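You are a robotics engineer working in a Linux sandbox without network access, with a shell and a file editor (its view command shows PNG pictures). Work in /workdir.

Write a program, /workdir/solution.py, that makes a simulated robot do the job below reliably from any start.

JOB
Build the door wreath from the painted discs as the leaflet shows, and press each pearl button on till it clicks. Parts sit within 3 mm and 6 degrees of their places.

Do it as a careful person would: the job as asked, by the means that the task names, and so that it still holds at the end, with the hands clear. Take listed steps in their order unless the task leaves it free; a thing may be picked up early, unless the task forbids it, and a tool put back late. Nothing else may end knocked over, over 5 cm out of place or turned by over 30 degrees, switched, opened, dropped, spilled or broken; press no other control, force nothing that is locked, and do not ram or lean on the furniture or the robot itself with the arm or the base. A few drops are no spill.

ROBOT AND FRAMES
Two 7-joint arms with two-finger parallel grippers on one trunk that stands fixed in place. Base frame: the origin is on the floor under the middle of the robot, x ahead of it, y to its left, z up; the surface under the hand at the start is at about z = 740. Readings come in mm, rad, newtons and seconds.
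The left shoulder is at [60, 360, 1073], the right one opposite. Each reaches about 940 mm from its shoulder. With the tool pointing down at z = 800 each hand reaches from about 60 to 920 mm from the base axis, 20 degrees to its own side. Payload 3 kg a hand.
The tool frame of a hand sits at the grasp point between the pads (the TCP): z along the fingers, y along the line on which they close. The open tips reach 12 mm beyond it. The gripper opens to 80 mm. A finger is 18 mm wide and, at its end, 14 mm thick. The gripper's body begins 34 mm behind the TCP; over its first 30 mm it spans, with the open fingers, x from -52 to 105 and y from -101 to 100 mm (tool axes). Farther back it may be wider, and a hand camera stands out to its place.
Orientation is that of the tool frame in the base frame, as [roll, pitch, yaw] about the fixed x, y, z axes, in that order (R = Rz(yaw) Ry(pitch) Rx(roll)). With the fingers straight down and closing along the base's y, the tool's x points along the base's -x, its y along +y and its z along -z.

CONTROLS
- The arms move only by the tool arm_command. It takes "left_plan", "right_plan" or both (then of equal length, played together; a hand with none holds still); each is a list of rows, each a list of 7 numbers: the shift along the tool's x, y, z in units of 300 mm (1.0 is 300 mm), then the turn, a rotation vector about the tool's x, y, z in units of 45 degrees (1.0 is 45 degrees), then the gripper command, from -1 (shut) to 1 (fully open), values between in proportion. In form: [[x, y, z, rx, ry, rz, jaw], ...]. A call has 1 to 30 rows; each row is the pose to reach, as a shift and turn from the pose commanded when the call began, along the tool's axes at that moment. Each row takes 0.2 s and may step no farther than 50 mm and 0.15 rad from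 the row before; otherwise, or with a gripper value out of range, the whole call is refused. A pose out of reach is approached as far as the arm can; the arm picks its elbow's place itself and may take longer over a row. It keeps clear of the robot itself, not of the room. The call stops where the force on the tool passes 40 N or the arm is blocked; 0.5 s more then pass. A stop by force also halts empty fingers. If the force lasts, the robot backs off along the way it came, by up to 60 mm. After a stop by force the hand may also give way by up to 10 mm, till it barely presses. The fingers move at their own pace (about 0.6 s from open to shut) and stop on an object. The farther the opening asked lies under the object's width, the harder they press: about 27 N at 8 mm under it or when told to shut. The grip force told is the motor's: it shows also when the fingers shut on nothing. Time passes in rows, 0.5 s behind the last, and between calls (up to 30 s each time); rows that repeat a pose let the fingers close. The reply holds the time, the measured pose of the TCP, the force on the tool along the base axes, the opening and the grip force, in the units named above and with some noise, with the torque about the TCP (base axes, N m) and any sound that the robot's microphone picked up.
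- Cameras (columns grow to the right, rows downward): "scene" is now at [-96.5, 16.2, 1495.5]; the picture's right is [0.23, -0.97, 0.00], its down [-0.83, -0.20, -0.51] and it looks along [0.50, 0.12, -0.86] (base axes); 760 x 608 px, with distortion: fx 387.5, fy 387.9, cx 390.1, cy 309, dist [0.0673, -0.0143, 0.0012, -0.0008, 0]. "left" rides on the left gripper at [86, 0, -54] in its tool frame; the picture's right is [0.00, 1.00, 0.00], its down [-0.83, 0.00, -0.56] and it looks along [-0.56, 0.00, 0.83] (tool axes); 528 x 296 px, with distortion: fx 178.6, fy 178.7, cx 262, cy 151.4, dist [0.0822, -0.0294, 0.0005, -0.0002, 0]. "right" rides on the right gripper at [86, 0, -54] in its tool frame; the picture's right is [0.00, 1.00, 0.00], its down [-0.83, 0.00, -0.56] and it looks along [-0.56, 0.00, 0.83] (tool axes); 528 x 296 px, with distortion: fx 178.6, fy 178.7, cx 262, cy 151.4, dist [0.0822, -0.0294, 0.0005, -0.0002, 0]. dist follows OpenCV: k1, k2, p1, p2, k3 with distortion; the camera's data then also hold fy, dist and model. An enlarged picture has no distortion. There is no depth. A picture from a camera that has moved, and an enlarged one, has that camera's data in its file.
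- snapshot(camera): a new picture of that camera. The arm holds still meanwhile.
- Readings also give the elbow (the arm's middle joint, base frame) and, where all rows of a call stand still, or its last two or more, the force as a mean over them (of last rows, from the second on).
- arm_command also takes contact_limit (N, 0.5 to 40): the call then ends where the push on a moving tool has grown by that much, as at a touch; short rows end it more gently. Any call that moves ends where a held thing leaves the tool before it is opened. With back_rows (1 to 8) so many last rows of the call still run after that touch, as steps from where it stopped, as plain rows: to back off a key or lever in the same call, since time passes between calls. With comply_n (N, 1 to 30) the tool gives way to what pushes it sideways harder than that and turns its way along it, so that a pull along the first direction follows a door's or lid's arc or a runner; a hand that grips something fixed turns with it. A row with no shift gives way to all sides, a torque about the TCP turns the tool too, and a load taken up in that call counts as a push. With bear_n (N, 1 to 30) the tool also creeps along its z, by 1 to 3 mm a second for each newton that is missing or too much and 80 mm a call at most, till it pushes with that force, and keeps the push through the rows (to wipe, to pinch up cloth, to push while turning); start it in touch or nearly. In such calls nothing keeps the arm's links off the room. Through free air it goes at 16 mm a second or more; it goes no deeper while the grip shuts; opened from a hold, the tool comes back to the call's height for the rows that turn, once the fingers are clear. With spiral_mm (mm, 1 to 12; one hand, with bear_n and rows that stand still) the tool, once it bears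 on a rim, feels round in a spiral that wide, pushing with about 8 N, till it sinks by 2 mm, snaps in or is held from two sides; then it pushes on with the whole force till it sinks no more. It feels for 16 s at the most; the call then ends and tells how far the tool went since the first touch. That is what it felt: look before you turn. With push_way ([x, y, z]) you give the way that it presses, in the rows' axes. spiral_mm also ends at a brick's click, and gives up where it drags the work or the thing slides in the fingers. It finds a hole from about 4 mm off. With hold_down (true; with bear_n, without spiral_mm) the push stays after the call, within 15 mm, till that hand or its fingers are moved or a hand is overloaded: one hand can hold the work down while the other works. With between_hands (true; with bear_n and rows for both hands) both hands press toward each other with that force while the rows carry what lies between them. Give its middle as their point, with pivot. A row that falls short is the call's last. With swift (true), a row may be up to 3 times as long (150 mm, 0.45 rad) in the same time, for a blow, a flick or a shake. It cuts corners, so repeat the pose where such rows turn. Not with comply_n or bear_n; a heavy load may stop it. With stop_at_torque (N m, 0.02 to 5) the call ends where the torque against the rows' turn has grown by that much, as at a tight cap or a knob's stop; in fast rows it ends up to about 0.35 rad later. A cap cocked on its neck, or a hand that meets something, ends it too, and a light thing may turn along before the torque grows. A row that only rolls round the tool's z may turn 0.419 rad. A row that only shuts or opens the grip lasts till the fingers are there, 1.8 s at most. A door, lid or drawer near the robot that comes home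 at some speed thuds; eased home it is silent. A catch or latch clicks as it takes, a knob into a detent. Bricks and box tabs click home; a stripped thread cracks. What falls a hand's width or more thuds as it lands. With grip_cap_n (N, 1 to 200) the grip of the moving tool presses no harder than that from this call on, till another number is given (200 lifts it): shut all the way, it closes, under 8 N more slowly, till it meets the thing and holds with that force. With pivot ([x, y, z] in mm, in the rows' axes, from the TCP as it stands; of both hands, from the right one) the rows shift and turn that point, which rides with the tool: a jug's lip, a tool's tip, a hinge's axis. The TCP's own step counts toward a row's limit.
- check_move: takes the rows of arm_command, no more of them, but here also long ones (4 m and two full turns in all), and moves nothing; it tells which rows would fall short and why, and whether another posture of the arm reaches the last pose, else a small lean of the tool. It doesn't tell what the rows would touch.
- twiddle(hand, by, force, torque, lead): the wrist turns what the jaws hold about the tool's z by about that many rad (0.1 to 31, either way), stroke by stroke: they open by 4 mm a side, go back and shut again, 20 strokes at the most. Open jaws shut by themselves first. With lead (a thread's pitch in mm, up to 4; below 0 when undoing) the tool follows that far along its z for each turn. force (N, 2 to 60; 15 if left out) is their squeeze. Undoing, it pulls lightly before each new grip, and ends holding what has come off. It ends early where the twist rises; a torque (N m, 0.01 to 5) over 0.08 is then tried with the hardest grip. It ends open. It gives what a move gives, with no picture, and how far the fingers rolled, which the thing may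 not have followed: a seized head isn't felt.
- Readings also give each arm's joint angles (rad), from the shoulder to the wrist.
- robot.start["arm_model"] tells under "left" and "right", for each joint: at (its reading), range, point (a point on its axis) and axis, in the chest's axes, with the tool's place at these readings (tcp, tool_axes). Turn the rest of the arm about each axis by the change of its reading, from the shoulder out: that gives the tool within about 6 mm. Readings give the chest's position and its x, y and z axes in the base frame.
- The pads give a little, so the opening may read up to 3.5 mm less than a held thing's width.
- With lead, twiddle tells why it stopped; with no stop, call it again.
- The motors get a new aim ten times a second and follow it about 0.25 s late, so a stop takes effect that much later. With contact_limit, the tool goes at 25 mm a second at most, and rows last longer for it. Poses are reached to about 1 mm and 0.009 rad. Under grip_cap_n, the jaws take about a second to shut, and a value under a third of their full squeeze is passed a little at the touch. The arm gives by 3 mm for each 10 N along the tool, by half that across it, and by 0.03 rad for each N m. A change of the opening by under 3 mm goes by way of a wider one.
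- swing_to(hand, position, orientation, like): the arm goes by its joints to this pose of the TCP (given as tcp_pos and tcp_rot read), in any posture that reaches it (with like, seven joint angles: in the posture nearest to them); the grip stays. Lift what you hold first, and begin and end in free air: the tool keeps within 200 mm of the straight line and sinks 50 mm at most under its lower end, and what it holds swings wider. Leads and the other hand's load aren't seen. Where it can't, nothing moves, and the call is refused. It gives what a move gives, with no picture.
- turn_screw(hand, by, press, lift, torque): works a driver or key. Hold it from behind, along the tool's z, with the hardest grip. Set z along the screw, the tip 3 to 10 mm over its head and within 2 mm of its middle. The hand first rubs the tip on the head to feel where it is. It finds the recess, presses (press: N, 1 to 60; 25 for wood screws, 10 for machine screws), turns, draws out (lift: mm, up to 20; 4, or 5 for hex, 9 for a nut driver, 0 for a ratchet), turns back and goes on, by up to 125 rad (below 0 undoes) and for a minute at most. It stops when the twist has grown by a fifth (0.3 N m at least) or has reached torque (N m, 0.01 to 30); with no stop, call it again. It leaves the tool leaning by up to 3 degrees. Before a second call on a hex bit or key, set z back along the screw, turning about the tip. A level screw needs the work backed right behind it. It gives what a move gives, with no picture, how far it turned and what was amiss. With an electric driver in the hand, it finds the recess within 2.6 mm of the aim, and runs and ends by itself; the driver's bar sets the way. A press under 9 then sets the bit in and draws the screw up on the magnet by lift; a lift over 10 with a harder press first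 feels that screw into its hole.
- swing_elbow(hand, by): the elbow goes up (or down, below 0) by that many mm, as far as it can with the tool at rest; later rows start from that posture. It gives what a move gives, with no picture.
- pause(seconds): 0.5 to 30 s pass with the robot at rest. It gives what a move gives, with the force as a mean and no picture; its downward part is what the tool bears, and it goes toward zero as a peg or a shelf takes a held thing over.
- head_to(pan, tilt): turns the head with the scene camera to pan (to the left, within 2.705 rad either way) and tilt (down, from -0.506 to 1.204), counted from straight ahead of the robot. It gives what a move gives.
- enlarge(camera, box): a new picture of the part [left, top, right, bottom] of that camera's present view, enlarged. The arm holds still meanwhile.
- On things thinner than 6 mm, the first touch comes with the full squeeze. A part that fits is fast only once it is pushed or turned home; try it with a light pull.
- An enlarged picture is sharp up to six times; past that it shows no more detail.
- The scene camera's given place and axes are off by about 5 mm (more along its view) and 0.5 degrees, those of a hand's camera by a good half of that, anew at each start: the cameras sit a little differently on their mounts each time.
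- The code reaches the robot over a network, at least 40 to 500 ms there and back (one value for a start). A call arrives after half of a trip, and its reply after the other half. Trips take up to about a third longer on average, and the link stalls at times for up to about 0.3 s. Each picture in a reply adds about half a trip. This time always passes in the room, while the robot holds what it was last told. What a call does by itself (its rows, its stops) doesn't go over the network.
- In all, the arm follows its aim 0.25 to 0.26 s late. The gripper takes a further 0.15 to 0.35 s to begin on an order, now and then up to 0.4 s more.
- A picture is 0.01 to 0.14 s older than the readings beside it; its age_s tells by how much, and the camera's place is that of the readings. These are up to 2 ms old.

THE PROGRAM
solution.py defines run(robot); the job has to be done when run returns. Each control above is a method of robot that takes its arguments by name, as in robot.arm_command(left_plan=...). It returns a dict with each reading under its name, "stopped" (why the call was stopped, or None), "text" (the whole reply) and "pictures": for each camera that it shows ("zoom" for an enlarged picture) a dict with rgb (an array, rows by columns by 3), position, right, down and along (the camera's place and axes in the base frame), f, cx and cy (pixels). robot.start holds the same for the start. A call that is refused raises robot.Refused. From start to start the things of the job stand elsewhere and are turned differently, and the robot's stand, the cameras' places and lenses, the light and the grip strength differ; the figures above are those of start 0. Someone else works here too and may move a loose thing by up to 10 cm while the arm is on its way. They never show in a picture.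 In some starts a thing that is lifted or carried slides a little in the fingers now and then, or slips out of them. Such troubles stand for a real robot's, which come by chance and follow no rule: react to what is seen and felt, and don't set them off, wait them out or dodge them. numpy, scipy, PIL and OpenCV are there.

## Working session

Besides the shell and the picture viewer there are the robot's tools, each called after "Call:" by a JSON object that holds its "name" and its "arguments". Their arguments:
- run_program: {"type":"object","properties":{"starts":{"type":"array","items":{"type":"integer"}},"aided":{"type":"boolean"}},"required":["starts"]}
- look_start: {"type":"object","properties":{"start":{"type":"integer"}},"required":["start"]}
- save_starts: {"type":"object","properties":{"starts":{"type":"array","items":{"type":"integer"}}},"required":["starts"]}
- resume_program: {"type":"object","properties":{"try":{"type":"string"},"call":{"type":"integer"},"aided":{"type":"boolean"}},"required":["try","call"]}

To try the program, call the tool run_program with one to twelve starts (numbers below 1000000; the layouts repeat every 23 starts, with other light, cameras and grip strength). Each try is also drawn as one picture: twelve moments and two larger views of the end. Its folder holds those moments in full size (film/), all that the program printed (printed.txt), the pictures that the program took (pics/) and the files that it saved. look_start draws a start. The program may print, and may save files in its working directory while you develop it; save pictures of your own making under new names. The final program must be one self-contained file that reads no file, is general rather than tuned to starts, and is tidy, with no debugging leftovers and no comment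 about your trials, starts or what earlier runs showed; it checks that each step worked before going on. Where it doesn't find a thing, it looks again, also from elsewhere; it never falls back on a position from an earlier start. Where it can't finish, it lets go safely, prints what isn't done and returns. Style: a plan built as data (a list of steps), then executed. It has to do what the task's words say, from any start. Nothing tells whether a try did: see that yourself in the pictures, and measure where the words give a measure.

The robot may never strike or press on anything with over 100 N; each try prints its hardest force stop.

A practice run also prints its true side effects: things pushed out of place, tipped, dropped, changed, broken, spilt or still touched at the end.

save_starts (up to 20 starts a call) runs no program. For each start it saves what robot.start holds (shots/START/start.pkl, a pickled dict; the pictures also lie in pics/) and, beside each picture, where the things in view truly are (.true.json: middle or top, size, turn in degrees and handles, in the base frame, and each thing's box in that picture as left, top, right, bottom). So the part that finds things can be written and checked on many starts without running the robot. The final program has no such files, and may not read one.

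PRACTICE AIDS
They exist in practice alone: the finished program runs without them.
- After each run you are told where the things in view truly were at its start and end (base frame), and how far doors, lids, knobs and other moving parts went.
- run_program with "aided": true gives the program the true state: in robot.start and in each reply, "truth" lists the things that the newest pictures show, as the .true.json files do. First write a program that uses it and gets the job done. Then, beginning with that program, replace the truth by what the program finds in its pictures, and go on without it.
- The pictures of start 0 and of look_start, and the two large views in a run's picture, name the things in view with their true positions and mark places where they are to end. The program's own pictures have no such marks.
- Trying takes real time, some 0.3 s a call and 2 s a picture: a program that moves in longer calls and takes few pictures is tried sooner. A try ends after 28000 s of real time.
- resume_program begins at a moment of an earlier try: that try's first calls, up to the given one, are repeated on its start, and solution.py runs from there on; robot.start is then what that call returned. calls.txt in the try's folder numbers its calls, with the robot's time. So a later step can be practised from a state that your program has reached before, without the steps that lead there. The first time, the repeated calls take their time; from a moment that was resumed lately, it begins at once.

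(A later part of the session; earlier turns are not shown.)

```bash
cd /workdir; cat src/c_vision.py
```

```text
# ----------------------------------------------------------------------------------- vision

FIXED, FREE = 0.01, 30.0
ON_TABLE = (FREE, FREE, FIXED, FIXED, FIXED, FREE)  # slack along and about x, y and z
LEVEL = (FREE, FREE, 1.0, FIXED, FIXED, FREE)
ANY_HEIGHT = (FREE, FREE, 8.0, FIXED, FIXED, FREE)
LOOSE = (FREE, FREE, 1.0, 15, 15, FREE)
MOUNT_SLACK = np.array([5, 5, 5, 0.6, 0.6, 0.6])  # of a camera


def gradients(image):
    smooth = cv2.GaussianBlur(image, (0, 0), 0.9)
    return [cv2.Sobel(smooth, cv2.CV_32F, *order, scale=1 / 8) for order in ((1, 0), (0, 1))]


def edge_strength(gx, gy, normals):
    """How much more the colour changes along the normals than across them."""
    nx, ny = normals[..., :1], normals[..., 1:]
    return np.maximum(norm(gx * nx + gy * ny, axis=-1) - 0.7 * norm(gy * nx - gx * ny, axis=-1), 0)


def sample(image, pixels):
    return cv2.remap(image, pixels.astype(np.float32), None, cv2.INTER_LINEAR,
                     borderMode=cv2.BORDER_REPLICATE)


def camera_pose(picture):
    """The camera's pose as the robot gives it: x to the right, y down and z along the view."""
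    left, _, right = np.linalg.svd(np.column_stack([picture[key] for key in ("right", "down", "along")]))
    pose = shift(picture["position"])
    pose[:3, :3] = left @ right
    return pose


class View:
    """An enlarged picture, and the camera that took it."""

    def __init__(self, picture, source):
        self.rgb = picture["rgb"].astype(np.float32)
        self.focal, self.centre = picture["f"], np.array([picture["cx"], picture["cy"]])
        self.size = np.array(self.rgb.shape[1::-1])
        self.given = camera_pose(picture)
        self.source, self.tool, self.opening = source, source.pose, source.opening
        self.gradients = gradients(self.rgb)
        self.edge_maps = {}

    @property
    def camera(self):
        return self.given @ self.source.mount

    @property
    def eye(self):
        return spot(self.camera)

    def local(self, points):
        camera = self.camera
        return (points - spot(camera)) @ camera[:3, :3]

    def project(self, points):
        local = self.local(points)
        return local[..., :2] / np.maximum(local[..., 2:], 1) * self.focal + self.centre

    def pixel_size(self, points):
        return self.local(points)[..., 2] / self.focal

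    def shows(self, points):
        """Which points are in the picture and not behind a finger."""
        pixels = self.project(points)
        shown = ((pixels > 2) & (pixels < self.size - 3)).all(-1)
        if self.tool is not None:
            eye = placed(inv(self.tool), self.eye[None])[0]
            rays = (points - self.eye) @ self.tool[:3, :3] + 1e-9
            for box, side in product(FINGER_BOXES, (1, -1)):
                corners = (box + Y * self.opening / 2) * [1, side, 1]
                a, b = (corners[0] - eye) / rays, (corners[1] - eye) / rays
                enter, leave = np.minimum(a, b).max(-1), np.maximum(a, b).min(-1)
                shown &= (enter > leave) | (enter > 1)
        return shown

    def colours(self, points):
        return sample(self.rgb, self.project(points)[None])[0]

    def nearest_edges(self, points, normals, reach):
        """For each point, the distance along its normal to the best edge in reach, and its weight."""
        size = self.pixel_size(points)
        pixels = max(reach / size.mean(), 1.6)
        steps = np.linspace(-pixels, pixels, 2 * int(min(pixels * 1.4 + 1, 30)) + 1)
        probes = self.project(points)[:, None] + steps[:, None] * normals[:, None]
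        strength = edge_strength(*[sample(g, probes) for g in self.gradients], normals[:, None])
        before, here, after = strength[:, :-2], strength[:, 1:-1], strength[:, 2:]
        peaks = here * ((here >= before) & (here > after))
        best = np.arange(len(points)), (peaks * np.exp(-(steps[1:-1] / pixels) ** 2)).argmax(1)
        bend = np.minimum(before[best] - 2 * here[best] + after[best], -1e-6)
        nudge = np.clip((before[best] - after[best]) / bend / 2, -1, 1) * (steps[1] - steps[0])
        return (steps[1:-1][best[1]] + nudge) * size, peaks[best] / (peaks[best] + 2.5)

    def edge_map(self, zoom):
        """Closeness to an edge of each of eight directions, in the picture shrunk by the zoom."""
        if zoom not in self.edge_maps:
            gx, gy = gradients(cv2.resize(self.rgb, None, fx=zoom, fy=zoom, interpolation=cv2.INTER_AREA))
            maps = []
            for normal in polar(1, np.arange(8) * 22.5)[:, :2].astype(np.float32):
                strength = edge_strength(gx, gy, normal)
                strength = np.maximum(strength - cv2.GaussianBlur(strength, (0, 0), 2.5), 0)
                closeness = cv2.dilate(strength / (strength + 3), np.ones((3, 3)))
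                maps.append(cv2.GaussianBlur(closeness, (0, 0), 0.8))
            self.edge_maps[zoom] = np.array(maps)
        return self.edge_maps[zoom]

    def match(self, shape, pose, offsets, zoom):
        """How well the shape's edges fall on the picture's, for each offset from the pose."""
        points, normals = shape.edges(self, pose)
        stride = len(points) // 80 + 1
        points, normals = points[::stride], normals[::stride]
        maps = self.edge_map(zoom)
        pixels = ((self.project(points + offsets[:, None]) + 0.5) * zoom).astype(int)
        columns, rows = np.clip(pixels, 0, np.array(maps.shape[:0:-1]) - 1).transpose(2, 0, 1)
        directions = np.round(heading(normals) / 22.5).astype(int) % 8
        return maps[directions, rows, columns].sum(1) / (len(points) + 4)


def agreement(shape, pose, views, tolerance=0.3):
    """The share, from 0 to 1, of the shape's edges that the views bear out."""
    total, count = 0.0, 4
    for view in views:
        points, normals = shape.edges(view, pose)
        if len(points):
            slack = max(tolerance, 0.8 * view.pixel_size(points).mean())
            gaps, weights = view.nearest_edges(points, normals, 2.5 * slack)
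            total, count = total + weights @ np.exp(-0.5 * (gaps / slack) ** 2), count + len(points)
    return total / count


def refine(shape, pose, views, reaches, slack, axes=np.eye(3), calibrate=None):
    """The pose moved until the shape's edges lie on those of the views.

    Slack is how far the pose may be off along and about the axes. With calibrate, that camera's
    mount is adjusted too.
    """
    scale = np.array([1, 1, 1, *np.radians([1, 1, 1])] * 2)
    stiffness = np.diag(1 / np.r_[slack, MOUNT_SLACK] ** 2)
    middle = shape.solids[0].mean(0) if len(shape.solids) == 1 else np.zeros(3)
    moved = np.zeros(12)
    for reach in reaches:
        pivot = placed(pose, middle[None])[0]
        rows = [np.zeros((0, 14))]
        for view in views:
            points, normals = shape.edges(view, pose)
            if len(points):
                local = view.local(points)
                pull = np.c_[normals, -dot(normals, local[:, :2]) / local[:, 2]]
                outer = pull @ view.camera[:3, :3].T
                mount = -np.c_[pull, np.cross(local, pull)] * (calibrate is not None)
                rows.append(np.c_[outer @ axes, np.cross(points - pivot, outer) @ axes, mount,
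                                  np.transpose(view.nearest_edges(points, normals, reach))])
        rows = np.vstack(rows)
        jacobian, gaps, step = rows[:, :12] * scale, rows[:, 12], np.zeros(12)
        for _ in range(5):
            weights = 4 * rows[:, 13] / (1 + ((gaps - jacobian @ step) * 2.5 / reach) ** 2) ** 2
            weighted = jacobian.T * weights
            step = np.linalg.solve(weighted @ jacobian + stiffness, weighted @ gaps - stiffness @ moved)
        moved += step
        pose = shift(pivot + axes @ step[:3]) @ turn(axes @ step[3:6], 1) @ shift(-pivot) @ pose
        if calibrate:
            calibrate.mount = calibrate.mount @ shift(step[6:9]) @ turn(step[9:], 1)
    return pose


def locate(shape, views, guesses, radius, step, slack, axes=np.eye(3), keep=4):
    """The best-fitting pose and its agreement, searched round the guesses along two of the axes."""
    marks = np.arange(-(radius // step), radius // step + 1) * step
    offsets = grid(marks, marks) @ axes.T
    zooms = [min(1, round(2 * view.pixel_size(spot(guesses[0])) / step, 2)) for view in views]
    scores = np.array([sum(view.match(shape, guess, offsets, zoom) for view, zoom in zip(views, zooms))
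                       for guess in guesses])
    reaches = [max(step * factor, 0.6) for factor in (2.5, 2, 1.5, 1, 0.7, 0.5)]
    poses = [refine(shape, shift(offsets[scores[k].argmax()]) @ guesses[k], views, reaches, slack, axes)
             for k in np.argsort(-scores.max(1))[:keep]]
    fits = [agreement(shape, pose, views, 0.3 * step) for pose in poses]
    return poses[np.argmax(fits)], max(fits)


class Camera:
    """A camera that may sit a little off its given place; the mount is that difference."""
    pose = opening = None  # of the gripper that it rides on

    def __init__(self, robot, name):
        picture = robot.start["pictures"][name]
        self.robot, self.name = robot, name
        self.frame = np.array(picture["rgb"].shape[1::-1])
        self.focal, self.centre = picture["f"], np.array([picture["cx"], picture["cy"]])
        self.distortion = picture["dist"][:2]
        self.placement = camera_pose(picture)
        self.mount = np.eye(4)
        self.cast = np.zeros(2)

    def enlarge(self, corner, size):
        box = np.round(np.r_[corner, corner + size]).astype(int).tolist()
        return View(self.robot.enlarge(camera=self.name, box=box)["pictures"]["zoom"], self)

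    def photograph(self, point, span):
        """An enlarged picture that covers the span round the point."""
        local = placed(inv(self.placement @ self.mount), point[None])[0]
        ray = local[:2] / local[2]
        bulge = 1 + np.dot(self.distortion, min(ray @ ray, 2) ** np.array([1, 2]))
        share = np.clip(self.focal * span * norm(local) / local[2] ** 2 / self.frame[1], 1 / 6, 1)
        size = self.frame * share
        return self.enlarge(np.clip(self.centre + self.focal * bulge * ray - size / 2, 0, self.frame - size), size)


class Head(Camera):
    """The scene camera."""

    def __init__(self, robot):
        super().__init__(robot, "scene")

    def align(self, seen, true):
        """Trim the mount so that the camera's lines of sight to the seen points meet the true ones."""
        inward = inv(self.placement @ self.mount)
        rows, gaps = [np.diag(1 / MOUNT_SLACK)], [np.zeros(6)]
        for ray, point in zip(unit(placed(inward, seen)), placed(inward, true)):
            rows.append(np.cross(ray, np.r_[np.eye(3), np.radians(np.cross(np.eye(3), point))]).T)
            gaps.append(np.cross(ray, point))
        change = np.linalg.lstsq(np.vstack(rows), np.concatenate(gaps), rcond=None)[0]
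        self.mount = self.mount @ shift(change[:3]) @ turn(change[3:], 1)

    def face(self, point):
        """Turn toward the point and take a whole picture."""
        sight = point - spot(self.placement)
        dip = np.arctan2(-sight[2], norm(sight[:2]))
        self.robot.head_to(pan=float(np.radians(heading(sight))), tilt=float(np.clip(dip, 0, 1.2)))
        view = self.enlarge(np.zeros(2), self.frame)
        self.placement = view.given
        return view
```

```bash
cd /workdir; cat src/d_world.py src/f_finding.py
```

```text
# ------------------------------------------------------------------------------------ world


def prism(centre, top, half=(0, 0), radius=0.0, yaw=0.0, slope=(0, 0)):
    """An obstacle: a rounded rectangle, raised from below to a top that may slope."""
    return np.array([*centre[:2], top, *half, radius, yaw, *slope], float)


def block(pose, centre, top, half=(0, 0), radius=0.0, slope=(0, 0)):
    """A prism given in the frame of an upright pose."""
    x, y, z = placed(pose, np.array([[*centre[:2], top]], float))[0]
    return prism((x, y), z, half, radius, heading(pose[:3, 0]), slope)


def prism_gaps(solid, points):
    """How far points lie beside a prism, and how far above it."""
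    x, y, top, half_x, half_y, radius, yaw, slope_x, slope_y = solid
    cos, sin = polar(1, yaw)[:2]
    dx, dy = points[..., 0] - x, points[..., 1] - y
    u, v = dx * cos + dy * sin, dy * cos - dx * sin
    out_u, out_v = abs(u) - half_x, abs(v) - half_y
    beside = (np.hypot(np.maximum(out_u, 0), np.maximum(out_v, 0))
              + np.minimum(np.maximum(out_u, out_v), 0) - radius)
    above = (points[..., 2] - top - slope_x * u - slope_y * v) / norm([1, slope_x, slope_y])
    return beside, above


def distance(solids, points, limit):
    """The distance from each point to the nearest prism, up to the limit; negative inside one."""
    points, shape = points.reshape(-1, 3), points.shape[:-1]
    nearest = np.full(len(points), float(limit))
    low, high = points.min(0, initial=np.inf), points.max(0, initial=-np.inf)
    for solid in solids:
        extent = norm(solid[3:5]) + solid[5]
        ceiling = solid[2] + extent * norm(solid[7:]) + limit
        if low[2] > ceiling or norm(solid[:2] - np.clip(solid[:2], low[:2], high[:2])) > extent + limit:
            continue
        near = np.flatnonzero((points[:, 2] < ceiling) & (abs(points[:, 1] - solid[1]) < extent + limit))
        beside, above = prism_gaps(solid, points[near])
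        gaps = np.hypot(np.maximum(beside, 0), np.maximum(above, 0)) + np.minimum(np.maximum(beside, above), 0)
        nearest[near] = np.minimum(nearest[near], gaps)
    return nearest.reshape(shape)


@dataclass(eq=False)
class Part:
    kind: Kind
    pose: np.ndarray
    fit: float = 0.0
    measured: bool = False  # from close by

    @property
    def middle(self):
        return spot(self.pose) + self.pose[:3, 2] * self.kind.height / 2

    def prisms(self):
        kind, axis = self.kind, self.pose[:3, 2]
        lean, level = norm(axis[:2]), abs(axis[2])
        top = self.middle[2] + level * kind.height / 2 + lean * kind.radius
        solids = [prism(self.middle, top, (lean * kind.height / 2, (1 - level) * kind.radius),
                        level * kind.radius, heading(axis))]
        if kind.span:
            slope = -axis[:2] * np.sign(axis[2]) / max(level, 0.3)
            solids.append(prism(spot(self.pose), self.pose[2, 3] + kind.deck, radius=kind.span, slope=slope))
        return solids


class Wreath:
    """The ring and the parts stacked on its pegs."""

    def __init__(self, pose):
        self.pose = pose
        self.stacks = {peg: [] for peg in PEGS}

    def turned_like(self, pose):
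        return self.pose is not None and turn_between(self.pose, pose) < 30

    def level(self, peg, layers=None):
        """The height of the face that bears the next part, or the part after so many layers."""
        base = POST_SHOULDER if peg.square else RING_TOP
        return base + sum(kind.height for kind in self.stacks[peg][:layers])

    def seat(self, peg, layers=None):
        return self.pose @ shift(peg.offset + Z * self.level(peg, layers))

    def tip(self, peg):
        return placed(self.pose, (peg.offset + Z * peg.top)[None])[0]

    def mounted(self):
        """Each mounted part's kind and its offset from the ring's origin."""
        return [(kind, peg.offset + Z * self.level(peg, layer))
                for peg, stack in self.stacks.items() for layer, kind in enumerate(stack)]

    def way_out(self, part):
        """The shortest sideways shift that takes a loose part out from under the mounted discs."""
        shifts = polar(np.arange(0, 70, 4)[:, None], np.arange(0, 360, 15)).reshape(-1, 3)
        free = np.ones(len(shifts), bool)
        for kind, offset in self.mounted():
            apart = part.middle - placed(self.pose, offset[None])[0]
            if kind.span and apart[2] < 0:
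                free &= norm((apart + shifts)[:, :2], axis=1) > kind.span + max(part.kind.extent, part.kind.height / 2)
        return shifts[free.argmax()]

    def covers(self):
        covers = [(*peg.offset[:2], 4, 0, peg.top) for peg in PEGS]
        covers += [(*peg.offset[:2], 7, 0, POST_SHOULDER) for peg in POSTS]
        for kind, (x, y, z) in self.mounted():
            covers += [(x, y, kind.radius, z, z + kind.height - 3 * kind.clicks),
                       (x, y, kind.span, z, z + 1)]
        return np.array(covers)

    def peg_shape(self, peg):
        return Shape(0.6, peg.solids(self.level(peg)), covers=self.covers())

    def shape(self):
        solids = [solid for peg in PEGS for solid in peg.solids(min(self.level(peg), peg.top - 2))]
        lines = [circle(RING_INNER, RING_TOP), circle(7, RING_TOP, HANGER),
                 circle(18, RING_TOP, HANGER, -105, 105),
                 *[circle(RING_OUTER, RING_TOP, (0, 0), *arc) for arc in ((8, 176), (184, 296), (304, 352))],
                 *[circle(14, RING_TOP, post.offset[:2], post.bearing - 120, post.bearing + 120) for post in POSTS]]
        for kind, offset in self.mounted():
            solids += [solid + offset for solid in kind.shape.solids]
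            lines += [line + offset for line in kind.shape.upper]
        return Shape(4, solids, lines, covers=self.covers())

    def prisms(self):
        width = (RING_OUTER - RING_INNER) / 2
        solids = [block(self.pose, centre, RING_TOP, radius=width + 0.5)
                  for centre in polar(RING_INNER + width, np.arange(0, 360, 10))]
        solids.append(block(self.pose, HANGER, RING_TOP, radius=18))
        solids += [block(self.pose, post.offset, RING_TOP, radius=14) for post in POSTS]
        solids += [block(self.pose, peg.offset, peg.top, radius=7 if peg.square else 4.5) for peg in PEGS]
        return solids + [solid for kind, offset in self.mounted()
                         for solid in Part(kind, self.pose @ shift(offset)).prisms()]


class World:
    """What is known about the bench and the things on it."""

    def __init__(self):
        self.table = self.leaflet = None
        self.boards = []
        self.wreath = Wreath(None)
        self.parts = []
        self.doubt = 20.0  # how far the fixtures may be from where they were seen

    def loose(self, kind):
        return [part for part in self.parts if part.kind is kind]

    def missing(self, kind):
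        """How many parts of the kind are neither mounted nor known to lie somewhere."""
        return kind.count - len(self.loose(kind)) - sum(stack.count(kind) for stack in self.wreath.stacks.values())

    def edge_gap(self, points):
        """How far the points are inside the table's front and side edges."""
        local = (points - spot(self.table)) @ self.table[:3, :3]
        return np.minimum(local[..., 0] - TABLE_FRONT, TABLE_HALF - abs(local[..., 1]))

    def floors(self):
        """The flat things on which a part can stand."""
        return [block(self.table, (0, 0), 0, (3000, 3000)),
                *[block(board, (0, 0), BOARD_TOP, BOARD_HALF, 0.8) for board in self.boards]]

    def pins(self):
        return [block(board, (x, side * y), BOARD_TOP + 8, radius=4)
                for board, side in zip(self.boards, (1, -1)) for x, y in BOARD_PINS]

    def surroundings(self):
        """The wall, the things on the next bench, the leaflet and the robot's shoulders."""
        depth = LEAFLET_TOP / LEAFLET_SLOPE / 2
        return [block(self.table, (0, TABLE_HALF + 305), 2000, (2000, 300), self.doubt),
                block(self.table, (300, -TABLE_HALF - 350), 100, (350, 300)),
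                block(self.table, (400, -TABLE_HALF - 600), 300, (350, 300)),
                block(self.leaflet, (depth, 0), LEAFLET_TOP / 2 + 2 * self.doubt, (depth, LEAFLET_HALF),
                      self.doubt, (LEAFLET_SLOPE, 0)),
                block(self.leaflet, (2 * depth + 20, 0), LEAFLET_TOP + self.doubt, (25, LEAFLET_HALF), self.doubt),
                prism((60, 360), 1150, radius=100), prism((60, -360), 1150, radius=100)]

    def things(self, but=None):
        """The wreath and the loose parts, but for one."""
        return self.wreath.prisms() + [solid for part in self.parts if part is not but for solid in part.prisms()]

    def obstacles(self, but=None):
        return self.surroundings() + self.pins() + self.things(but)

    def solids(self, but=None):
        return self.floors() + self.obstacles(but)

    def bases(self, but=None):
        """The faces of the wreath and of the loose parts that are wide enough for a part to lie on."""
        return [solid for solid in self.things(but) if solid[5] > 20]

    def surfaces(self, but=None):
        """The solids on which a part can rest, highest first."""
        return sorted(self.floors() + self.bases(but), key=lambda solid: -solid[2])

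    def levels(self, point, eye, but=None):
        """The heights of the surfaces on which a part may rest that is seen from the eye at the point."""
        levels = []
        for solid in self.surfaces(but):
            beside = prism_gaps(solid, sighted(point, eye, solid[2] + 8))[0]
            if beside < 20 and not any(abs(solid[2] - level) < 2 for level in levels):
                levels.append(solid[2])
            if beside < -25:
                break
        return levels

    def bears(self, part, level, but=None):
        """Whether the part could lie flat at the level: on a surface there, and clear of the higher ones."""
        girth = 0.7 * part.kind.span or min(part.kind.radius, part.kind.height / 2) - 4
        for solid in self.surfaces(but):
            overhangs = solid[2] > level + 20 and not part.kind.span
            if not overhangs and prism_gaps(solid, part.middle)[0] < (girth if solid[2] > level + 2 else 3):
                return abs(solid[2] - level) <= 2
        return False

    def screened(self, part, eye):
        """Whether other things hide some of the part from the eye."""
        outline = part.middle + polar(0.8 * part.kind.extent, np.arange(0, 360, 45))
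        lines = outline + (eye - outline) * np.linspace(0, 1, 40)[:, None, None]
        return distance(self.things(part), lines, 1).min() < 0

    def hidden(self, point, eye, on_top=False):
        """Whether something known covers the point, as seen from the eye. On top, it may lie on a surface."""
        heights = TABLE_HEIGHT + np.r_[np.arange(260, 79, -10), np.arange(76, 12, -3), BOARD_TOP + 0.7]
        line = sighted(point, eye, heights[heights < eye[2]])
        if on_top:
            line = line[np.cumsum(distance(self.surfaces(), line - 3 * Z, 5) < 0) == 0]
        return distance(self.surroundings() + self.things(), line, 5).min(initial=5) < 0.5


# ---------------------------------------------------------------------------------- finding


def flat_leans(kind):
    """The leans and their bearings in which a part can rest on a flat surface."""
    if kind.span:
        return [(0, 0)]
    lying = [(90, bearing) for bearing in range(0, 180 if kind.reversible else 360, 12)]
    return [(0, 0)] + lying + ([] if kind.reversible else [(180, 0)])


def propped_leans(kind):
    """The leans and their bearings in which a part may be propped up by something."""
    if kind.span:
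        return list(product((14, 32) if kind.keyed else (7, 18, 30), range(0, 360, 60)))
    return list(product((20, 40, 65) if kind.reversible else (20, 40, 65, 115, 140), range(0, 360, 30)))


def resting_poses(kind, leans, point, eye, level):
    """The poses of a part that is seen from the eye at the point and rests on a surface at the level."""
    leans, bearings, yaws = np.array([(*lean, yaw) for lean in leans
                                      for yaw in (range(0, 360, 12) if kind.keyed else [0])]).T
    turns = turn(polar(1, bearings + 90), leans) @ turn(Z, yaws) @ shift(-Z * kind.height / 2)
    return shift(sighted(point, eye, level - kind.lowest(turns))) @ turns


def locate_part(kind, views, guesses, radius, slack):
    """The best pose of a part and its fit. A pearl's ends look much alike, so its hole counts extra."""
    step, options = 2 if kind.span else 1, []
    hole_shows = (dot(guesses[:, :3, 2], views[-1].eye - spot(guesses)) < 0) & (kind is PEARL)
    for group in filter(len, (guesses[hole_shows], guesses[~hole_shows])):
        pose, fit = locate(kind.shape, views, group, radius, step, slack, keep=5)
        hole = max(agreement(PEARL_HOLE, pose, [view]) for view in views) if kind is PEARL else 0
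        options.append((pose, fit + 0.6 * max(hole - 0.5, 0)))
    return max(options, key=lambda option: option[1])


def hues(rgb):
    """Redness and blueness: the logarithms of red and of blue over green."""
    return np.log((rgb[..., 0] + 8) / (rgb[..., 1] + 8)), np.log((rgb[..., 2] + 8) / (rgb[..., 1] + 8))


PETAL_HUES = {RED: (0.9, -0.14), PINK: (0.31, 0.12), VIOLET: (0.22, 0.38),
              WHITE: (-0.01, -0.04), BLUE: (-0.33, 0.21), YELLOW: (0.1, -0.62)}


def petal_misfit(kind, hue):
    """How far a hue is from that of a disc's petals, which may look paler or stronger."""
    wanted = np.array(PETAL_HUES[kind])
    return norm(hue - wanted * np.clip(hue @ wanted / (wanted @ wanted), 0.7, 1.3))


def coloured(kind, red, blue):
    """Whether hues suit the paint of a small part."""
    return {SHORT: (red > 0.12) & (red < 0.55) & (blue < -0.08) & (blue > -0.5),
            TALL: (red < -0.18) & (blue < -0.12),
            PEARL: (abs(red) < 0.2) & (blue > -0.35) & (blue < 0.12),
            BOW: (red > 0.55) & (blue > -0.2) & (blue < 0.25),
            BUTTERFLY: (red > 0.25) & (blue < -0.55)}[kind]


def plausibility(part, view):
    """From 0 to 1: whether enough of the part is in view and, for a small one, has its colour."""
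    kind = part.kind
    if kind.span:
        return min(view.shows(placed(part.pose, circle(0.7 * kind.span, 0))).mean() / 0.7, 1)
    points = part.middle + 0.7 * (placed(part.pose, kind.shape.solids[0]) - part.middle)
    painted = coloured(kind, *(hues(view.colours(points)) - view.source.cast[:, None]))
    return min(np.mean(view.shows(points) & painted) / 0.85, 1)


class Overhead:
    """A view redrawn as seen from straight above, on a grid of cells just over the table."""

    def __init__(self, view, centre, half, cell, slant=55):
        self.view, self.cell = view, cell
        xs, ys = (np.arange(-h, h, cell) + c for c, h in zip(centre, half))
        self.points = np.stack(np.broadcast_arrays(xs[:, None], ys, TABLE_HEIGHT + 13), -1)
        self.rgb = sample(cv2.GaussianBlur(view.rgb, (0, 0), 0.6), view.project(self.points))
        self.seen = view.shows(self.points) & (angle_between(view.eye - self.points, Z) < slant)
        self.red, self.blue = hues(self.rgb)
        grey = self.seen & (abs(self.red) < 0.2) & (abs(self.blue) < 0.2) & (self.rgb[..., 1] > 70)
        if grey.any():
            view.source.cast = np.array([np.median(self.red[grey]) + 0.03, np.median(self.blue[grey])])
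        self.red, self.blue = self.red - view.source.cast[0], self.blue - view.source.cast[1]
        self.light = np.log(self.rgb.max(-1) + 8)

    def mean(self, image, inner, outer):
        """The image's mean over a ring round each cell."""
        marks = np.arange(-(outer // self.cell), outer // self.cell + 1) * self.cell
        radii = np.hypot(marks[:, None], marks)
        ring = ((radii >= inner) & (radii <= outer)).astype(np.float32)
        return cv2.filter2D(image.astype(np.float32), -1, ring / ring.sum())

    def peaks(self, response, least, apart):
        """The places where a response is strongest."""
        response = np.where(self.seen, response, 0).astype(np.float32)
        found = []
        while response.max() > least and len(found) < 60:
            cell = np.unravel_index(response.argmax(), response.shape)
            found.append(self.points[cell])
            cv2.circle(response, (int(cell[1]), int(cell[0])), int(apart / self.cell), 0, -1)
        return found

    def rings(self):
        green = coloured(TALL, self.red, self.blue) & self.seen
        return self.peaks(self.mean(green, RING_INNER + 5, RING_OUTER - 5) - self.mean(green, 0, RING_INNER - 15)
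                          - self.mean(green, RING_OUTER + 10, RING_OUTER + 25), 0.3, 200)

    def discs(self):
        """Places that have a disc's black rim round them."""
        rim = self.mean(self.light, 53, 59)
        return self.peaks(np.minimum(self.mean(self.light, 20, 45), self.mean(self.light, 63, 70)) - rim, 0.3, 70)

    def hubs(self):
        """Places with the olive hub of a disc, however that leans."""
        return self.peaks(self.mean((self.blue < -0.85) & (abs(self.red) < 0.25), 0, 12), 0.3, 40)

    def blobs(self, kind):
        """Places with a patch of the kind's colour and size."""
        if kind is PEARL:
            pale = np.log(self.rgb[..., 2] + 8)
            soft, step = self.mean(pale, 0, 3), 13 / self.cell
            around = [np.roll(soft, np.round(offset[:2]).astype(int), (0, 1))
                      for offset in polar(step, np.arange(0, 360, 30))]
            rise = self.mean(pale, 0, 5) - np.sort(around, axis=0)[-3]
            return self.peaks(rise * (self.mean(coloured(kind, self.red, self.blue), 0, 5) > 0.6), 0.04, 15)
        paint = coloured(kind, self.red, self.blue) & self.seen
        if kind.span:
            places = self.peaks(self.mean(paint, 0, 38) - self.mean(paint, 48, 56), 0.06, 70)
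            painted = self.points[paint]
            return [painted[norm(painted - place, axis=1) < 60].mean(0) for place in places]
        if kind is SHORT:
            paint &= self.light < self.mean(self.light, 16, 35) - 0.15
        return self.peaks(self.mean(paint, 0, 11) - 0.7 * self.mean(paint, 22, 28), 0.3, 20)

    def outlines(self, kind, bases):
        """Places on or by the bases that have the colour and the outline of a small part."""
        edges = np.hypot(*gradients(self.light)) > 0.015
        suits = (self.mean(coloured(kind, self.red, self.blue), 0, 6) > 0.6) & (self.mean(edges, 7, 14) > 0.2)
        suits &= self.seen & (distance(bases, self.points, 30) < 30)
        cells, response = np.argwhere(suits), np.zeros(suits.shape)
        patches = cells // 60 @ [100, 1]
        zoom = min(1, round(self.view.pixel_size(self.points.mean((0, 1))), 2))
        for patch in np.unique(patches):
            rows, columns = cells[patches == patch].T
            points = self.points[rows, columns]
            poses = resting_poses(kind, flat_leans(kind), points.mean(0), self.view.eye, TABLE_HEIGHT + 5)
            response[rows, columns] = np.max([self.view.match(kind.shape, pose, points - points.mean(0), zoom)
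                                              for pose in poses], axis=0)
        return self.peaks(response, 0.3, 15)
```

```bash
cd /workdir; cat src/e_hands.py
```

```text
# ------------------------------------------------------------------------------------ hands

CAMERA = np.array([86.2, 0, -54])
FINGERTIP = 12.3
FINGER_BOXES = np.array([[(-10, -0.7, -11), (10, 15, 12)], [(-12, 6, -40), (12, 27, -9)]])
FINGER_BALLS = np.array([*product((-8, 0, 8), (1, 7, 13), [FINGERTIP - 1], [1]),
                         *product((-7, 7), (2, 12), (4, -5), [2.5]), (0, 13, -16, 10), (0, 17, -28, 11)])
BODY_BALLS = np.array([*product((-17, 17), np.linspace(-93, 93, 15), [-44.5], [12]),
                       *product([0], np.linspace(-84, 84, 11), [-54.5], [22]),
                       *product([0], np.linspace(-72, 72, 5), [-88], [36]),
                       *product([-48], (-13, 0, 13), (-50, -66, -82), [7]),
                       (91, 0, -68, 23), (60, 0, -84, 12), (0, 62, -135, 40), (0, -78, -120, 22),
                       *product([0], [0], (-135, -175, -215, -255), [50])])
UPPER_ARM, FOREARM, WRIST_OFFSET, TOOL_LENGTH = 326.6, 392.8, 88.0, 207.0
RESTS = np.array([(360, 120, 20), (370, 60, 20), (380, 0, 20)])  # ahead of, outside and over the shoulder
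SAFE_HEIGHT = TABLE_HEIGHT + 95  # the hands cross the table no lower than this


def hand_balls(opening):
    """Balls (x, y, z, radius) in the tool frame that together cover the gripper."""
    finger = FINGER_BALLS + [0, opening / 2, 0, 0]
    return np.vstack([finger, finger * [1, -1, 1, 1], BODY_BALLS])


def lowest_point(tools, opening):
    balls = hand_balls(opening)
    return (placed(tools, balls[:, :3])[..., 2] - balls[:, 3]).min(-1)


class Arm:
    """The joints of one arm."""

    def __init__(self, start, name):
        model = start["arm_model"][name]
        self.zero, self.ranges = np.array(model["at"]), np.array(model["range"])
        self.points, self.axes = np.add(model["point"], start["chest position"]), unit(np.array(model["axis"]))
        self.tool = shift(np.add(model["tcp"], start["chest position"]))
        self.tool[:3, :3] = np.transpose(model["tool_axes"])

    def chain(self, joints):
        """The tool pose, and the Jacobian in metres and radians."""
        links = shift(self.points) @ turn(self.axes, np.degrees(joints - self.zero)) @ shift(-self.points)
        links = np.array(list(accumulate(links, np.matmul)))
        points, axes = placed(links, self.points[:, None])[:, 0], dot(links[:, :3, :3], self.axes[:, None])
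        tool = links[-1] @ self.tool
        return tool, np.c_[np.cross(axes, spot(tool) - points) / 1000, axes].T

    def toward(self, joints, goal, shares=(0.35, 0.5, 1)):
        """The joints after the least motion that takes the tool to a pose nearby, as the robot moves."""
        for share in shares:
            tool, jacobian = self.chain(joints)
            error = np.r_[(spot(goal) - spot(tool)) / 1000, rotation_vector(goal @ inv(tool))]
            joints = joints + share * jacobian.T @ np.linalg.solve(jacobian @ jacobian.T + 1e-5 * np.eye(6), error)
        return joints

    def eased(self, joints):
        """The joints a step nearer to elbow up, wrist unrolled and off the limits; the tool stays."""
        tool, jacobian = self.chain(joints)
        idle = np.linalg.svd(jacobian)[2][-1]
        rolls = np.array([0, 0, 1.5, 0, 1, 0, 0])
        excess = joints - np.clip(joints, *(self.ranges + [0.2, -0.2]).T)
        slope, bend = idle @ (rolls * joints + 20 * excess), idle ** 2 @ (rolls + 20 * (excess != 0))
        return self.toward(joints - idle * np.clip(slope / (bend + 0.1), -0.25, 0.25), tool, [1])

    def can_follow(self, joints, poses):
        """Whether the arm gets through the poses within its limits and without flipping its wrist."""
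        least, most = min(self.leeway(joints) - 0.02, 0.03), max(abs(joints[4]) + 0.1, 1.4)
        for pose in poses:
            joints = self.eased(self.toward(joints, pose))
            if self.leeway(joints) < least or abs(joints[4]) > most:
                return False
        return True

    def leeway(self, joints):
        """How far the joints are from the nearest limit."""
        return min((joints - self.ranges[:, 0]).min(), (self.ranges[:, 1] - joints).min())


class Hand(Camera):
    """One arm with its gripper and camera."""

    def __init__(self, robot, name, world):
        super().__init__(robot, name)
        self.world = world
        self.arm = Arm(robot.start, name)
        self.shoulder = self.arm.points[0]
        self.twist_range = np.sort(np.degrees(self.arm.ranges[6]) * -(self.arm.axes[6] @ self.arm.tool[:3, 2]))
        self.lens = inv(self.tool_pose(robot.start)) @ self.placement  # the camera in the tool frame
        self.lens[:3, 3] = CAMERA
        self.biases = []  # of the camera's given place against the tool's readings
        self.read(robot.start)
        self.aim = self.pose  # the pose that is commanded; rows count from it
        self.rest = self.joints  # a plain posture to return to
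        self.jaw = self.opening  # the opening that is asked for
        self.held = None  # the part in the fingers, with its pose in the tool frame
        self.mishaps = []  # tool poses at which something went wrong
        self.clicked = False  # a click was heard since the hand took its last part

    def tool_pose(self, reply):
        pose = shift(reply[self.name + "_tcp_pos"])
        pose[:3, :3] = Rotation.from_euler("xyz", reply[self.name + "_tcp_rot"]).as_matrix()
        return pose

    def read(self, reply):
        self.pose = self.tool_pose(reply)
        self.placement = self.pose @ self.lens
        self.opening = reply[self.name + "_gripper_width"]
        self.joints = np.array(reply[self.name + "_joint angles"])
        return reply

    def enlarge(self, corner, size):
        view = super().enlarge(corner, size)
        self.biases.append(spot(view.given) - spot(self.placement))
        self.placement = view.given = shift(-np.median(self.biases, axis=0)) @ view.given
        self.pose = view.tool = view.given @ inv(self.lens)
        return view

    def posture(self, tools):
        """With the elbow up: the wrists, elbows and last joint angles, and how far within reach."""
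        fingers = tools[..., :3, 2]
        bend = spot(tools) - TOOL_LENGTH * fingers
        forearm = away = unit((bend - self.shoulder) * [1, 1, 0])
        for _ in range(4):
            outward = forearm + 0.6 * away
            outward = unit(outward - dot(outward, fingers)[..., None] * fingers)
            wrist = bend - WRIST_OFFSET * outward
            reach = norm(wrist - self.shoulder, axis=-1, keepdims=True)
            ahead = (wrist - self.shoulder) / reach
            side = unit(np.cross(Z, ahead))
            run = np.minimum((reach ** 2 + UPPER_ARM ** 2 - FOREARM ** 2) / (2 * reach), UPPER_ARM)
            elbow = self.shoulder + run * ahead + np.sqrt(abs(UPPER_ARM ** 2 - run ** 2)) * np.cross(ahead, side)
            forearm = unit(wrist - elbow)
            forearm = unit(forearm + 0.215 * np.cross(side, forearm))
        middle = self.twist_range.mean()
        twist = np.degrees(np.arctan2(-dot(outward, tools[..., :3, 1]), -dot(outward, tools[..., :3, 0])))
        twist = (twist - middle + 180) % 360 - 180 + middle
        sideways = unit(np.cross(fingers, away))
        flexion = dot(forearm, np.cross(sideways, fingers)) - 0.3 * abs(dot(forearm, sideways))
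        spare = np.min([(708 - reach[..., 0]) / 40, (reach[..., 0] - 240) / 60, (flexion + 0.05) / 0.4,
                        (np.ptp(self.twist_range) / 2 - 14 - abs(twist - middle)) / 20], axis=0)
        return wrist, elbow, twist, spare

    def reaches(self, tools, spare=0.0):
        return self.posture(tools)[3] > spare

    def clearance(self, tools, solids, opening=None, loaded=False):
        """How far hand and arm stay from the solids at each tool pose, up to 15 mm."""
        if len(tools) > 600:
            return np.concatenate([self.clearance(half, solids, opening, loaded) for half in np.array_split(tools, 2)])
        balls = [hand_balls(self.opening if opening is None else opening)]
        if loaded and self.held:
            kind = self.held.kind
            rim = placed(self.held.pose, polar(kind.span, np.arange(0, 360, 15)))
            balls += [np.c_[rim, np.full(len(rim), 4)], [[*self.held.middle, np.hypot(kind.radius, kind.height / 2)]]]
        balls = np.vstack(balls)
        wrist, elbow = self.posture(tools)[:2]
        arm = np.stack([wrist + (elbow - wrist) * share for share in (0, 0.25, 0.5, 0.75, 1)], -2)
        gaps = distance(solids, np.concatenate([placed(tools, balls[:, :3]), arm], -2), 95)
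        return np.minimum((gaps - np.r_[balls[:, 3], [80] * 5]).min(-1), 15)

    def coordinates(self, tools):
        """Tool poses as position, twist and lean. The twist is the yaw as the wrist has to turn it."""
        fingers = tools[..., :3, 2]
        lean = unit(np.cross(-Z, fingers)) * angle_between(-Z, fingers)[..., None]
        twist = heading(-(turn(lean, -1) @ tools)[..., :3, 0]) - heading(spot(tools) - self.shoulder)
        twist = twist + 360 * np.round((self.posture(tools)[2] - twist) / 360)
        return np.concatenate([spot(tools), twist[..., None], lean[..., :2]], -1)

    def poses(self, keys):
        """The tool poses that have these coordinates."""
        yaws = keys[..., 3] + heading(keys[..., :3] - self.shoulder)
        return shift(keys[..., :3]) @ turn(keys[..., 4:] @ np.eye(2, 3), 1) @ fingers_down(yaws)

    def effort(self, tools, start=None):
        """Roughly the seconds that it takes to get to each pose, and more for an awkward one."""
        change = self.coordinates(tools) - self.coordinates(self.pose if start is None else start)
        cost = np.maximum(norm(change[..., :3], axis=-1) / 200, norm(change[..., 3:], axis=-1) / 37)
        for mishap in self.mishaps:
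            near = norm(spot(tools) - spot(mishap), axis=-1) < 40
            cost += near * np.maximum(60 - turn_between(mishap, tools), 0) / 6
        return cost + 2 * np.maximum(1 - self.posture(tools)[3], 0)

    def interpolate(self, keys, step, degrees=7.5):
        """Tool poses along straight legs between coordinates, without the first."""
        rows = []
        for start, end in zip(keys, keys[1:]):
            shares = np.linspace(0, 1, 25)
            fine = self.poses(start + np.outer(shares, end - start))
            run = np.r_[0, np.cumsum(np.maximum(norm(np.diff(spot(fine), axis=0), axis=1) / step,
                                                turn_between(fine[:-1], fine[1:]) / degrees))]
            marks = np.linspace(0, run[-1], int(np.ceil(run[-1] - 1e-3)) + 1)[1:]
            rows += list(start + np.outer(np.interp(marks, run, shares), end - start))
        return self.poses(np.array(rows or keys[-1:]))

    def route(self, goal, detours=True):
        """Poses that lead to the goal: up, across as low as is safe, and down. None if there are none."""
        start, end = self.coordinates(self.aim), self.coordinates(goal)
        solids, hubs, least_spare = self.world.solids(), [None], min(0, self.posture(self.aim)[3] - 0.1)
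        if detours:
            places = placed(self.world.table, grid((-120, 0, 100), np.arange(-450, 451, 100)))
            lengths = norm((places - start[:3])[:, :2], axis=1) + norm((places - end[:3])[:, :2], axis=1)
            roomy = [self.shoulder + polar(470, heading(key[:3] - self.shoulder)) for key in (end, start)]
            hubs += [end, start, *roomy, *places[np.argsort(lengths)[:10]]]
        lowest = max(min(start[2], end[2]), SAFE_HEIGHT)
        heights = [lowest] + [h for h in TABLE_HEIGHT + np.array([120, 160, 230, 330]) if h > lowest + 5]
        options = [(hub, height) for hub in hubs for height in heights]
        ranks = [rank * 25 + height for rank in range(len(hubs)) for height in heights]
        for hub, height in (options[k] for k in np.argsort(ranks, kind="stable")):
            up, over = start.copy(), end.copy()
            up[2], over[2] = max(up[2], height), max(over[2], height)
            across = [up, over]
            if hub is not None:
                across[1:1] = [np.r_[hub[:2], max(up[2], over[2]), key[3], 0, 0] for key in (up, over)]
            path = np.concatenate([self.interpolate([up], 1), self.interpolate(across, 12, 5)])
            if self.posture(path)[3].min() < least_spare:
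                continue
            gaps = self.clearance(path, solids, loaded=True)
            if gaps.min() > min(12, gaps[0] - 0.5, gaps[-1] - 0.5) and (gaps[5:-5] > 5).all():
                path = self.interpolate([start, *across, end], 30 if self.held else 45)
                if self.arm.can_follow(self.joints, path):
                    return path
        return None

    def follow(self, poses, **options):
        """Move through the poses, 0.2 s each, and come to rest; the reply of the last call."""
        for first in range(0, len(poses), 27):
            part = poses[first:first + 27]
            fast = norm(spot(part[-1]) - spot(part[-2] if len(part) > 1 else self.aim)) > 8
            steps = inv(self.aim) @ np.array([*part, *[part[-1]] * (3 * fast)])
            rows = np.c_[spot(steps) / 300, rotation_vector(steps) / (np.pi / 4),
                         np.full(len(steps), np.clip(self.jaw / 40 - 1, -1, 1))]
            reply = self.read(self.robot.arm_command(**{self.name + "_plan": rows.tolist()}, **options))
            self.clicked |= "snap" in reply["text"]
            astray = norm(spot(self.pose) - spot(part[-1])) > 4 or turn_between(self.pose, part[-1]) > 2.5
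            self.aim = blend(part[-1], self.pose, 1 if reply["stopped"] or astray else 0.25)
            if reply["stopped"]:
                break
        return reply

    def glide(self, goal, step=30, **options):
        """Move straight to a pose nearby."""
        return self.follow(self.interpolate([self.coordinates(self.aim), self.coordinates(goal)], step), **options)

    def travel(self, goals):
        """Go round the obstacles to the first of the goals that has a way to it, if need be by way of a rest."""
        for rested in (False, True):
            if rested:
                self.recover()
            for detours, goal in product((False, True), goals):
                path = self.route(goal, detours)
                if path is not None:
                    return self.traverse(path)
        raise Setback(f"the {self.name} hand found no way")

    def traverse(self, path):
        """Follow a route, halting high up to mend the posture where the arm would drift out of it."""
        arm, goal = self.arm, path[-1]
        while len(path):
            drifting = planned = self.joints
            for count, pose in enumerate(path, 1):
                drifting, planned = arm.toward(drifting, pose), arm.eased(arm.toward(planned, pose))
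                drift = norm(drifting - planned)
                strays = drift > 1 or (drift > 0.15 and arm.leeway(drifting) < min(0.12, arm.leeway(planned)))
                if strays and pose[2, 3] > SAFE_HEIGHT - 1:
                    break
            stopped = self.follow(path[:count])["stopped"]
            if stopped or norm(spot(self.pose) - spot(pose)) > 12:
                self.mishaps.append(goal)
                raise Setback(f"the {self.name} hand did not arrive: {stopped or 'the arm fell short'}")
            if strays and pose[2, 3] > SAFE_HEIGHT - 1:
                self.swing(planned, self.aim)
            path = path[count:]

    def swing(self, joints, pose=None):
        """Change toward another posture, as far as the arm can; if a pose is given, the tool keeps to it."""
        for like in np.linspace(self.joints, joints, int(norm(joints - self.joints) / 0.65) + 2)[1:]:
            tool = self.arm.chain(like)[0] if pose is None else pose
            angles = Rotation.from_matrix(tool[:3, :3]).as_euler("xyz")
            try:
                self.read(self.robot.swing_to(hand=self.name, position=spot(tool).tolist(),
                                              orientation=angles.tolist(), like=like.tolist()))
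            except self.robot.Refused:
                return
            self.aim = self.pose

    def recover(self):
        """Go up and, if that way is clear, by the joints to the posture of rest."""
        self.rise(max(TABLE_HEIGHT + 180 - self.aim[2, 3], 0), step=20)
        tools = np.array([self.arm.chain(joints)[0] for joints in np.linspace(self.joints, self.rest, 40)])
        gaps = self.clearance(tools, self.world.solids(), loaded=True)
        if gaps.min() > min(14, gaps[0] - 0.5):
            self.swing(self.rest)

    def move(self, goal, step=30):
        """Move straight to a pose nearby, through free air."""
        if self.glide(goal, step)["stopped"]:
            raise Setback(f"the {self.name} hand was stopped")

    def touch(self, goal, newtons, step=3):
        """Move slowly toward a pose; how far was left to go when something resisted, if anything did."""
        way = unit(spot(goal) - spot(self.aim))
        stopped = self.glide(goal, step, contact_limit=newtons)["stopped"]
        return dot(spot(goal) - spot(self.pose), way) if stopped else 0.0

    def set_jaw(self, opening):
        self.jaw = opening
        self.follow(np.array([self.aim]))

    def rise(self, height, step=10):
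        self.move(shift(Z * height) @ self.aim, step)

    def release(self, height=35):
        """Open just enough to let go, and draw the fingers up."""
        self.held = None
        self.set_jaw(min(self.opening + 11, 80))
        self.rise(height)

    def withdraw(self):
        """Go up and back to before the shoulder, while nothing is known of the bench."""
        start, end = self.coordinates(self.aim), self.coordinates(shift(self.shoulder + RESTS[-1]) @ fingers_down())
        self.follow(self.interpolate([start, np.r_[start[:2], max(start[2], end[2]), start[3:]], end], 45))
        self.rest = self.joints

    def park(self):
        """Go to rest, high and with the elbow up: out of the way of the other hand and the scene camera."""
        rests = shift(self.shoulder + RESTS * [1, np.sign(self.shoulder[1]), 1]) @ fingers_down()
        rests = rests[self.clearance(rests, self.world.solids()) > 10]
        if not (norm(spot(rests[:1]) - spot(self.pose), axis=1) < 10).any():
            self.travel(rests)
            plain = self.joints
            for _ in range(8):
                plain = self.arm.eased(plain)
            if norm(plain - self.joints) > 0.15:
                self.swing(plain, self.aim)

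    def vantages(self, point, distance_wanted, slant, aim=(34, 0), unlike=(), but=None):
        """Tool poses from which the camera sees the point, best first.

        Slant is the wanted angle of the line of sight from the vertical; aim is that line's angle
        from the fingers and to the side. Lines near those in unlike are avoided.
        """
        yaw = heading(-self.pose[:3, 0])
        yaws, pitches, ranges = np.array(list(product(
            yaw + np.arange(0, 360, 15), (-20, -10, 0, 10, 20, 30), (1, 1.3, 1.7)))).T
        tools = fingers_down(yaws, pitches)
        sights = placed(tools, spot(turn(Y, -aim[0]) @ turn(X, aim[1]) @ shift(Z))[None])[:, 0]
        eyes = point - sights * (ranges * distance_wanted)[:, None]
        tools = shift(eyes) @ tools @ shift(-CAMERA)
        spare = self.posture(tools)[3]
        cost = self.effort(tools) + abs(angle_between(sights, -Z) - slant) / 8 + 8 * (ranges - 1)
        for eye in unlike:
            cost += np.maximum(45 - angle_between(eye - point, -sights), 0) / 5
        order = [k for k in np.argsort(cost) if spare[k] > 0 and tools[k, 2, 3] > TABLE_HEIGHT + 65]
        if not order:
            return tools[:0]
        tools, eyes, cost = tools[order], eyes[order], cost[order]
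        lines = point + (eyes - point)[:, None] * np.geomspace(0.1, 0.9, 14)[:, None]
        cost += np.maximum(10 - distance(self.world.obstacles(but), lines, 10).min(1), 0) / 2
        order = np.argsort(cost)
        return tools[order][self.clearance(tools[order], self.world.solids(), loaded=True) > 10]

    def look(self, point, span, distance_wanted=140, slant=35, **options):
        """Move the camera to where it sees the point well, and take a picture."""
        self.travel(self.vantages(point, distance_wanted, slant, **options)[:12])
        return self.photograph(point, span)

    def calibrate(self, part):
        """Find how the camera really sits on the hand, from looks at a disc from all sides."""
        shape, slack = part.kind.shape, (FREE, FREE, FREE, 5, 5, FREE)
        views, seen, pose = [], [], part.pose
        for distance_wanted, slant, aim in ((220, 5, (30, 0)), (140, 35, (34, 0)), (150, 52, (34, 0)),
                                            (190, 35, (10, 28)), (190, 35, (10, -28)), (140, 25, (34, 0))):
            views.append(self.look(spot(pose), 140 if views else 210, distance_wanted, slant, aim=aim,
                                   unlike=[view.eye for view in views], but=part))
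            found, fit = locate(shape, views[-1:], [pose], 16 if seen else 40, 2, slack)
            if fit < 0.5:
                raise Setback(f"the {self.name} camera lost sight of the {part.kind.name}")
            seen.append(spot(found))
            pose = found if len(seen) == 1 else pose
        system = np.vstack([np.c_[np.eye(3), -view.camera[:3, :3]] for view in views] + [np.eye(3, 6, 3) / 5])
        solution = np.linalg.lstsq(system, np.r_[np.ravel(seen), 0, 0, 0], rcond=None)[0]
        self.mount = self.mount @ shift(solution[3:])
        pose = shift(solution[:3] - spot(pose)) @ pose
        pose = refine(shape, pose, views, (3, 3, 2, 2, 1.5, 1, 1, 0.7), slack, calibrate=self)
        for drop in pose[2, 3] - TABLE_HEIGHT - np.array([0, BOARD_TOP]):
            if abs(drop) < 4 and tilt(pose) < 1.5:
                self.mount = self.mount @ shift(drop * self.lens[2, :3])
                pose = refine(shape, shift(-Z * drop) @ pose, views, (2, 1.5, 1, 1, 0.7),
                              (FREE, FREE, FIXED, 5, 5, FREE), calibrate=self)
        if np.median([agreement(shape, pose, [view], 0.4) for view in views]) < 0.6:
            self.mount = np.eye(4)
            raise Setback(f"the {self.name} camera's looks at the {part.kind.name} disagree")
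        part.pose = pose
```

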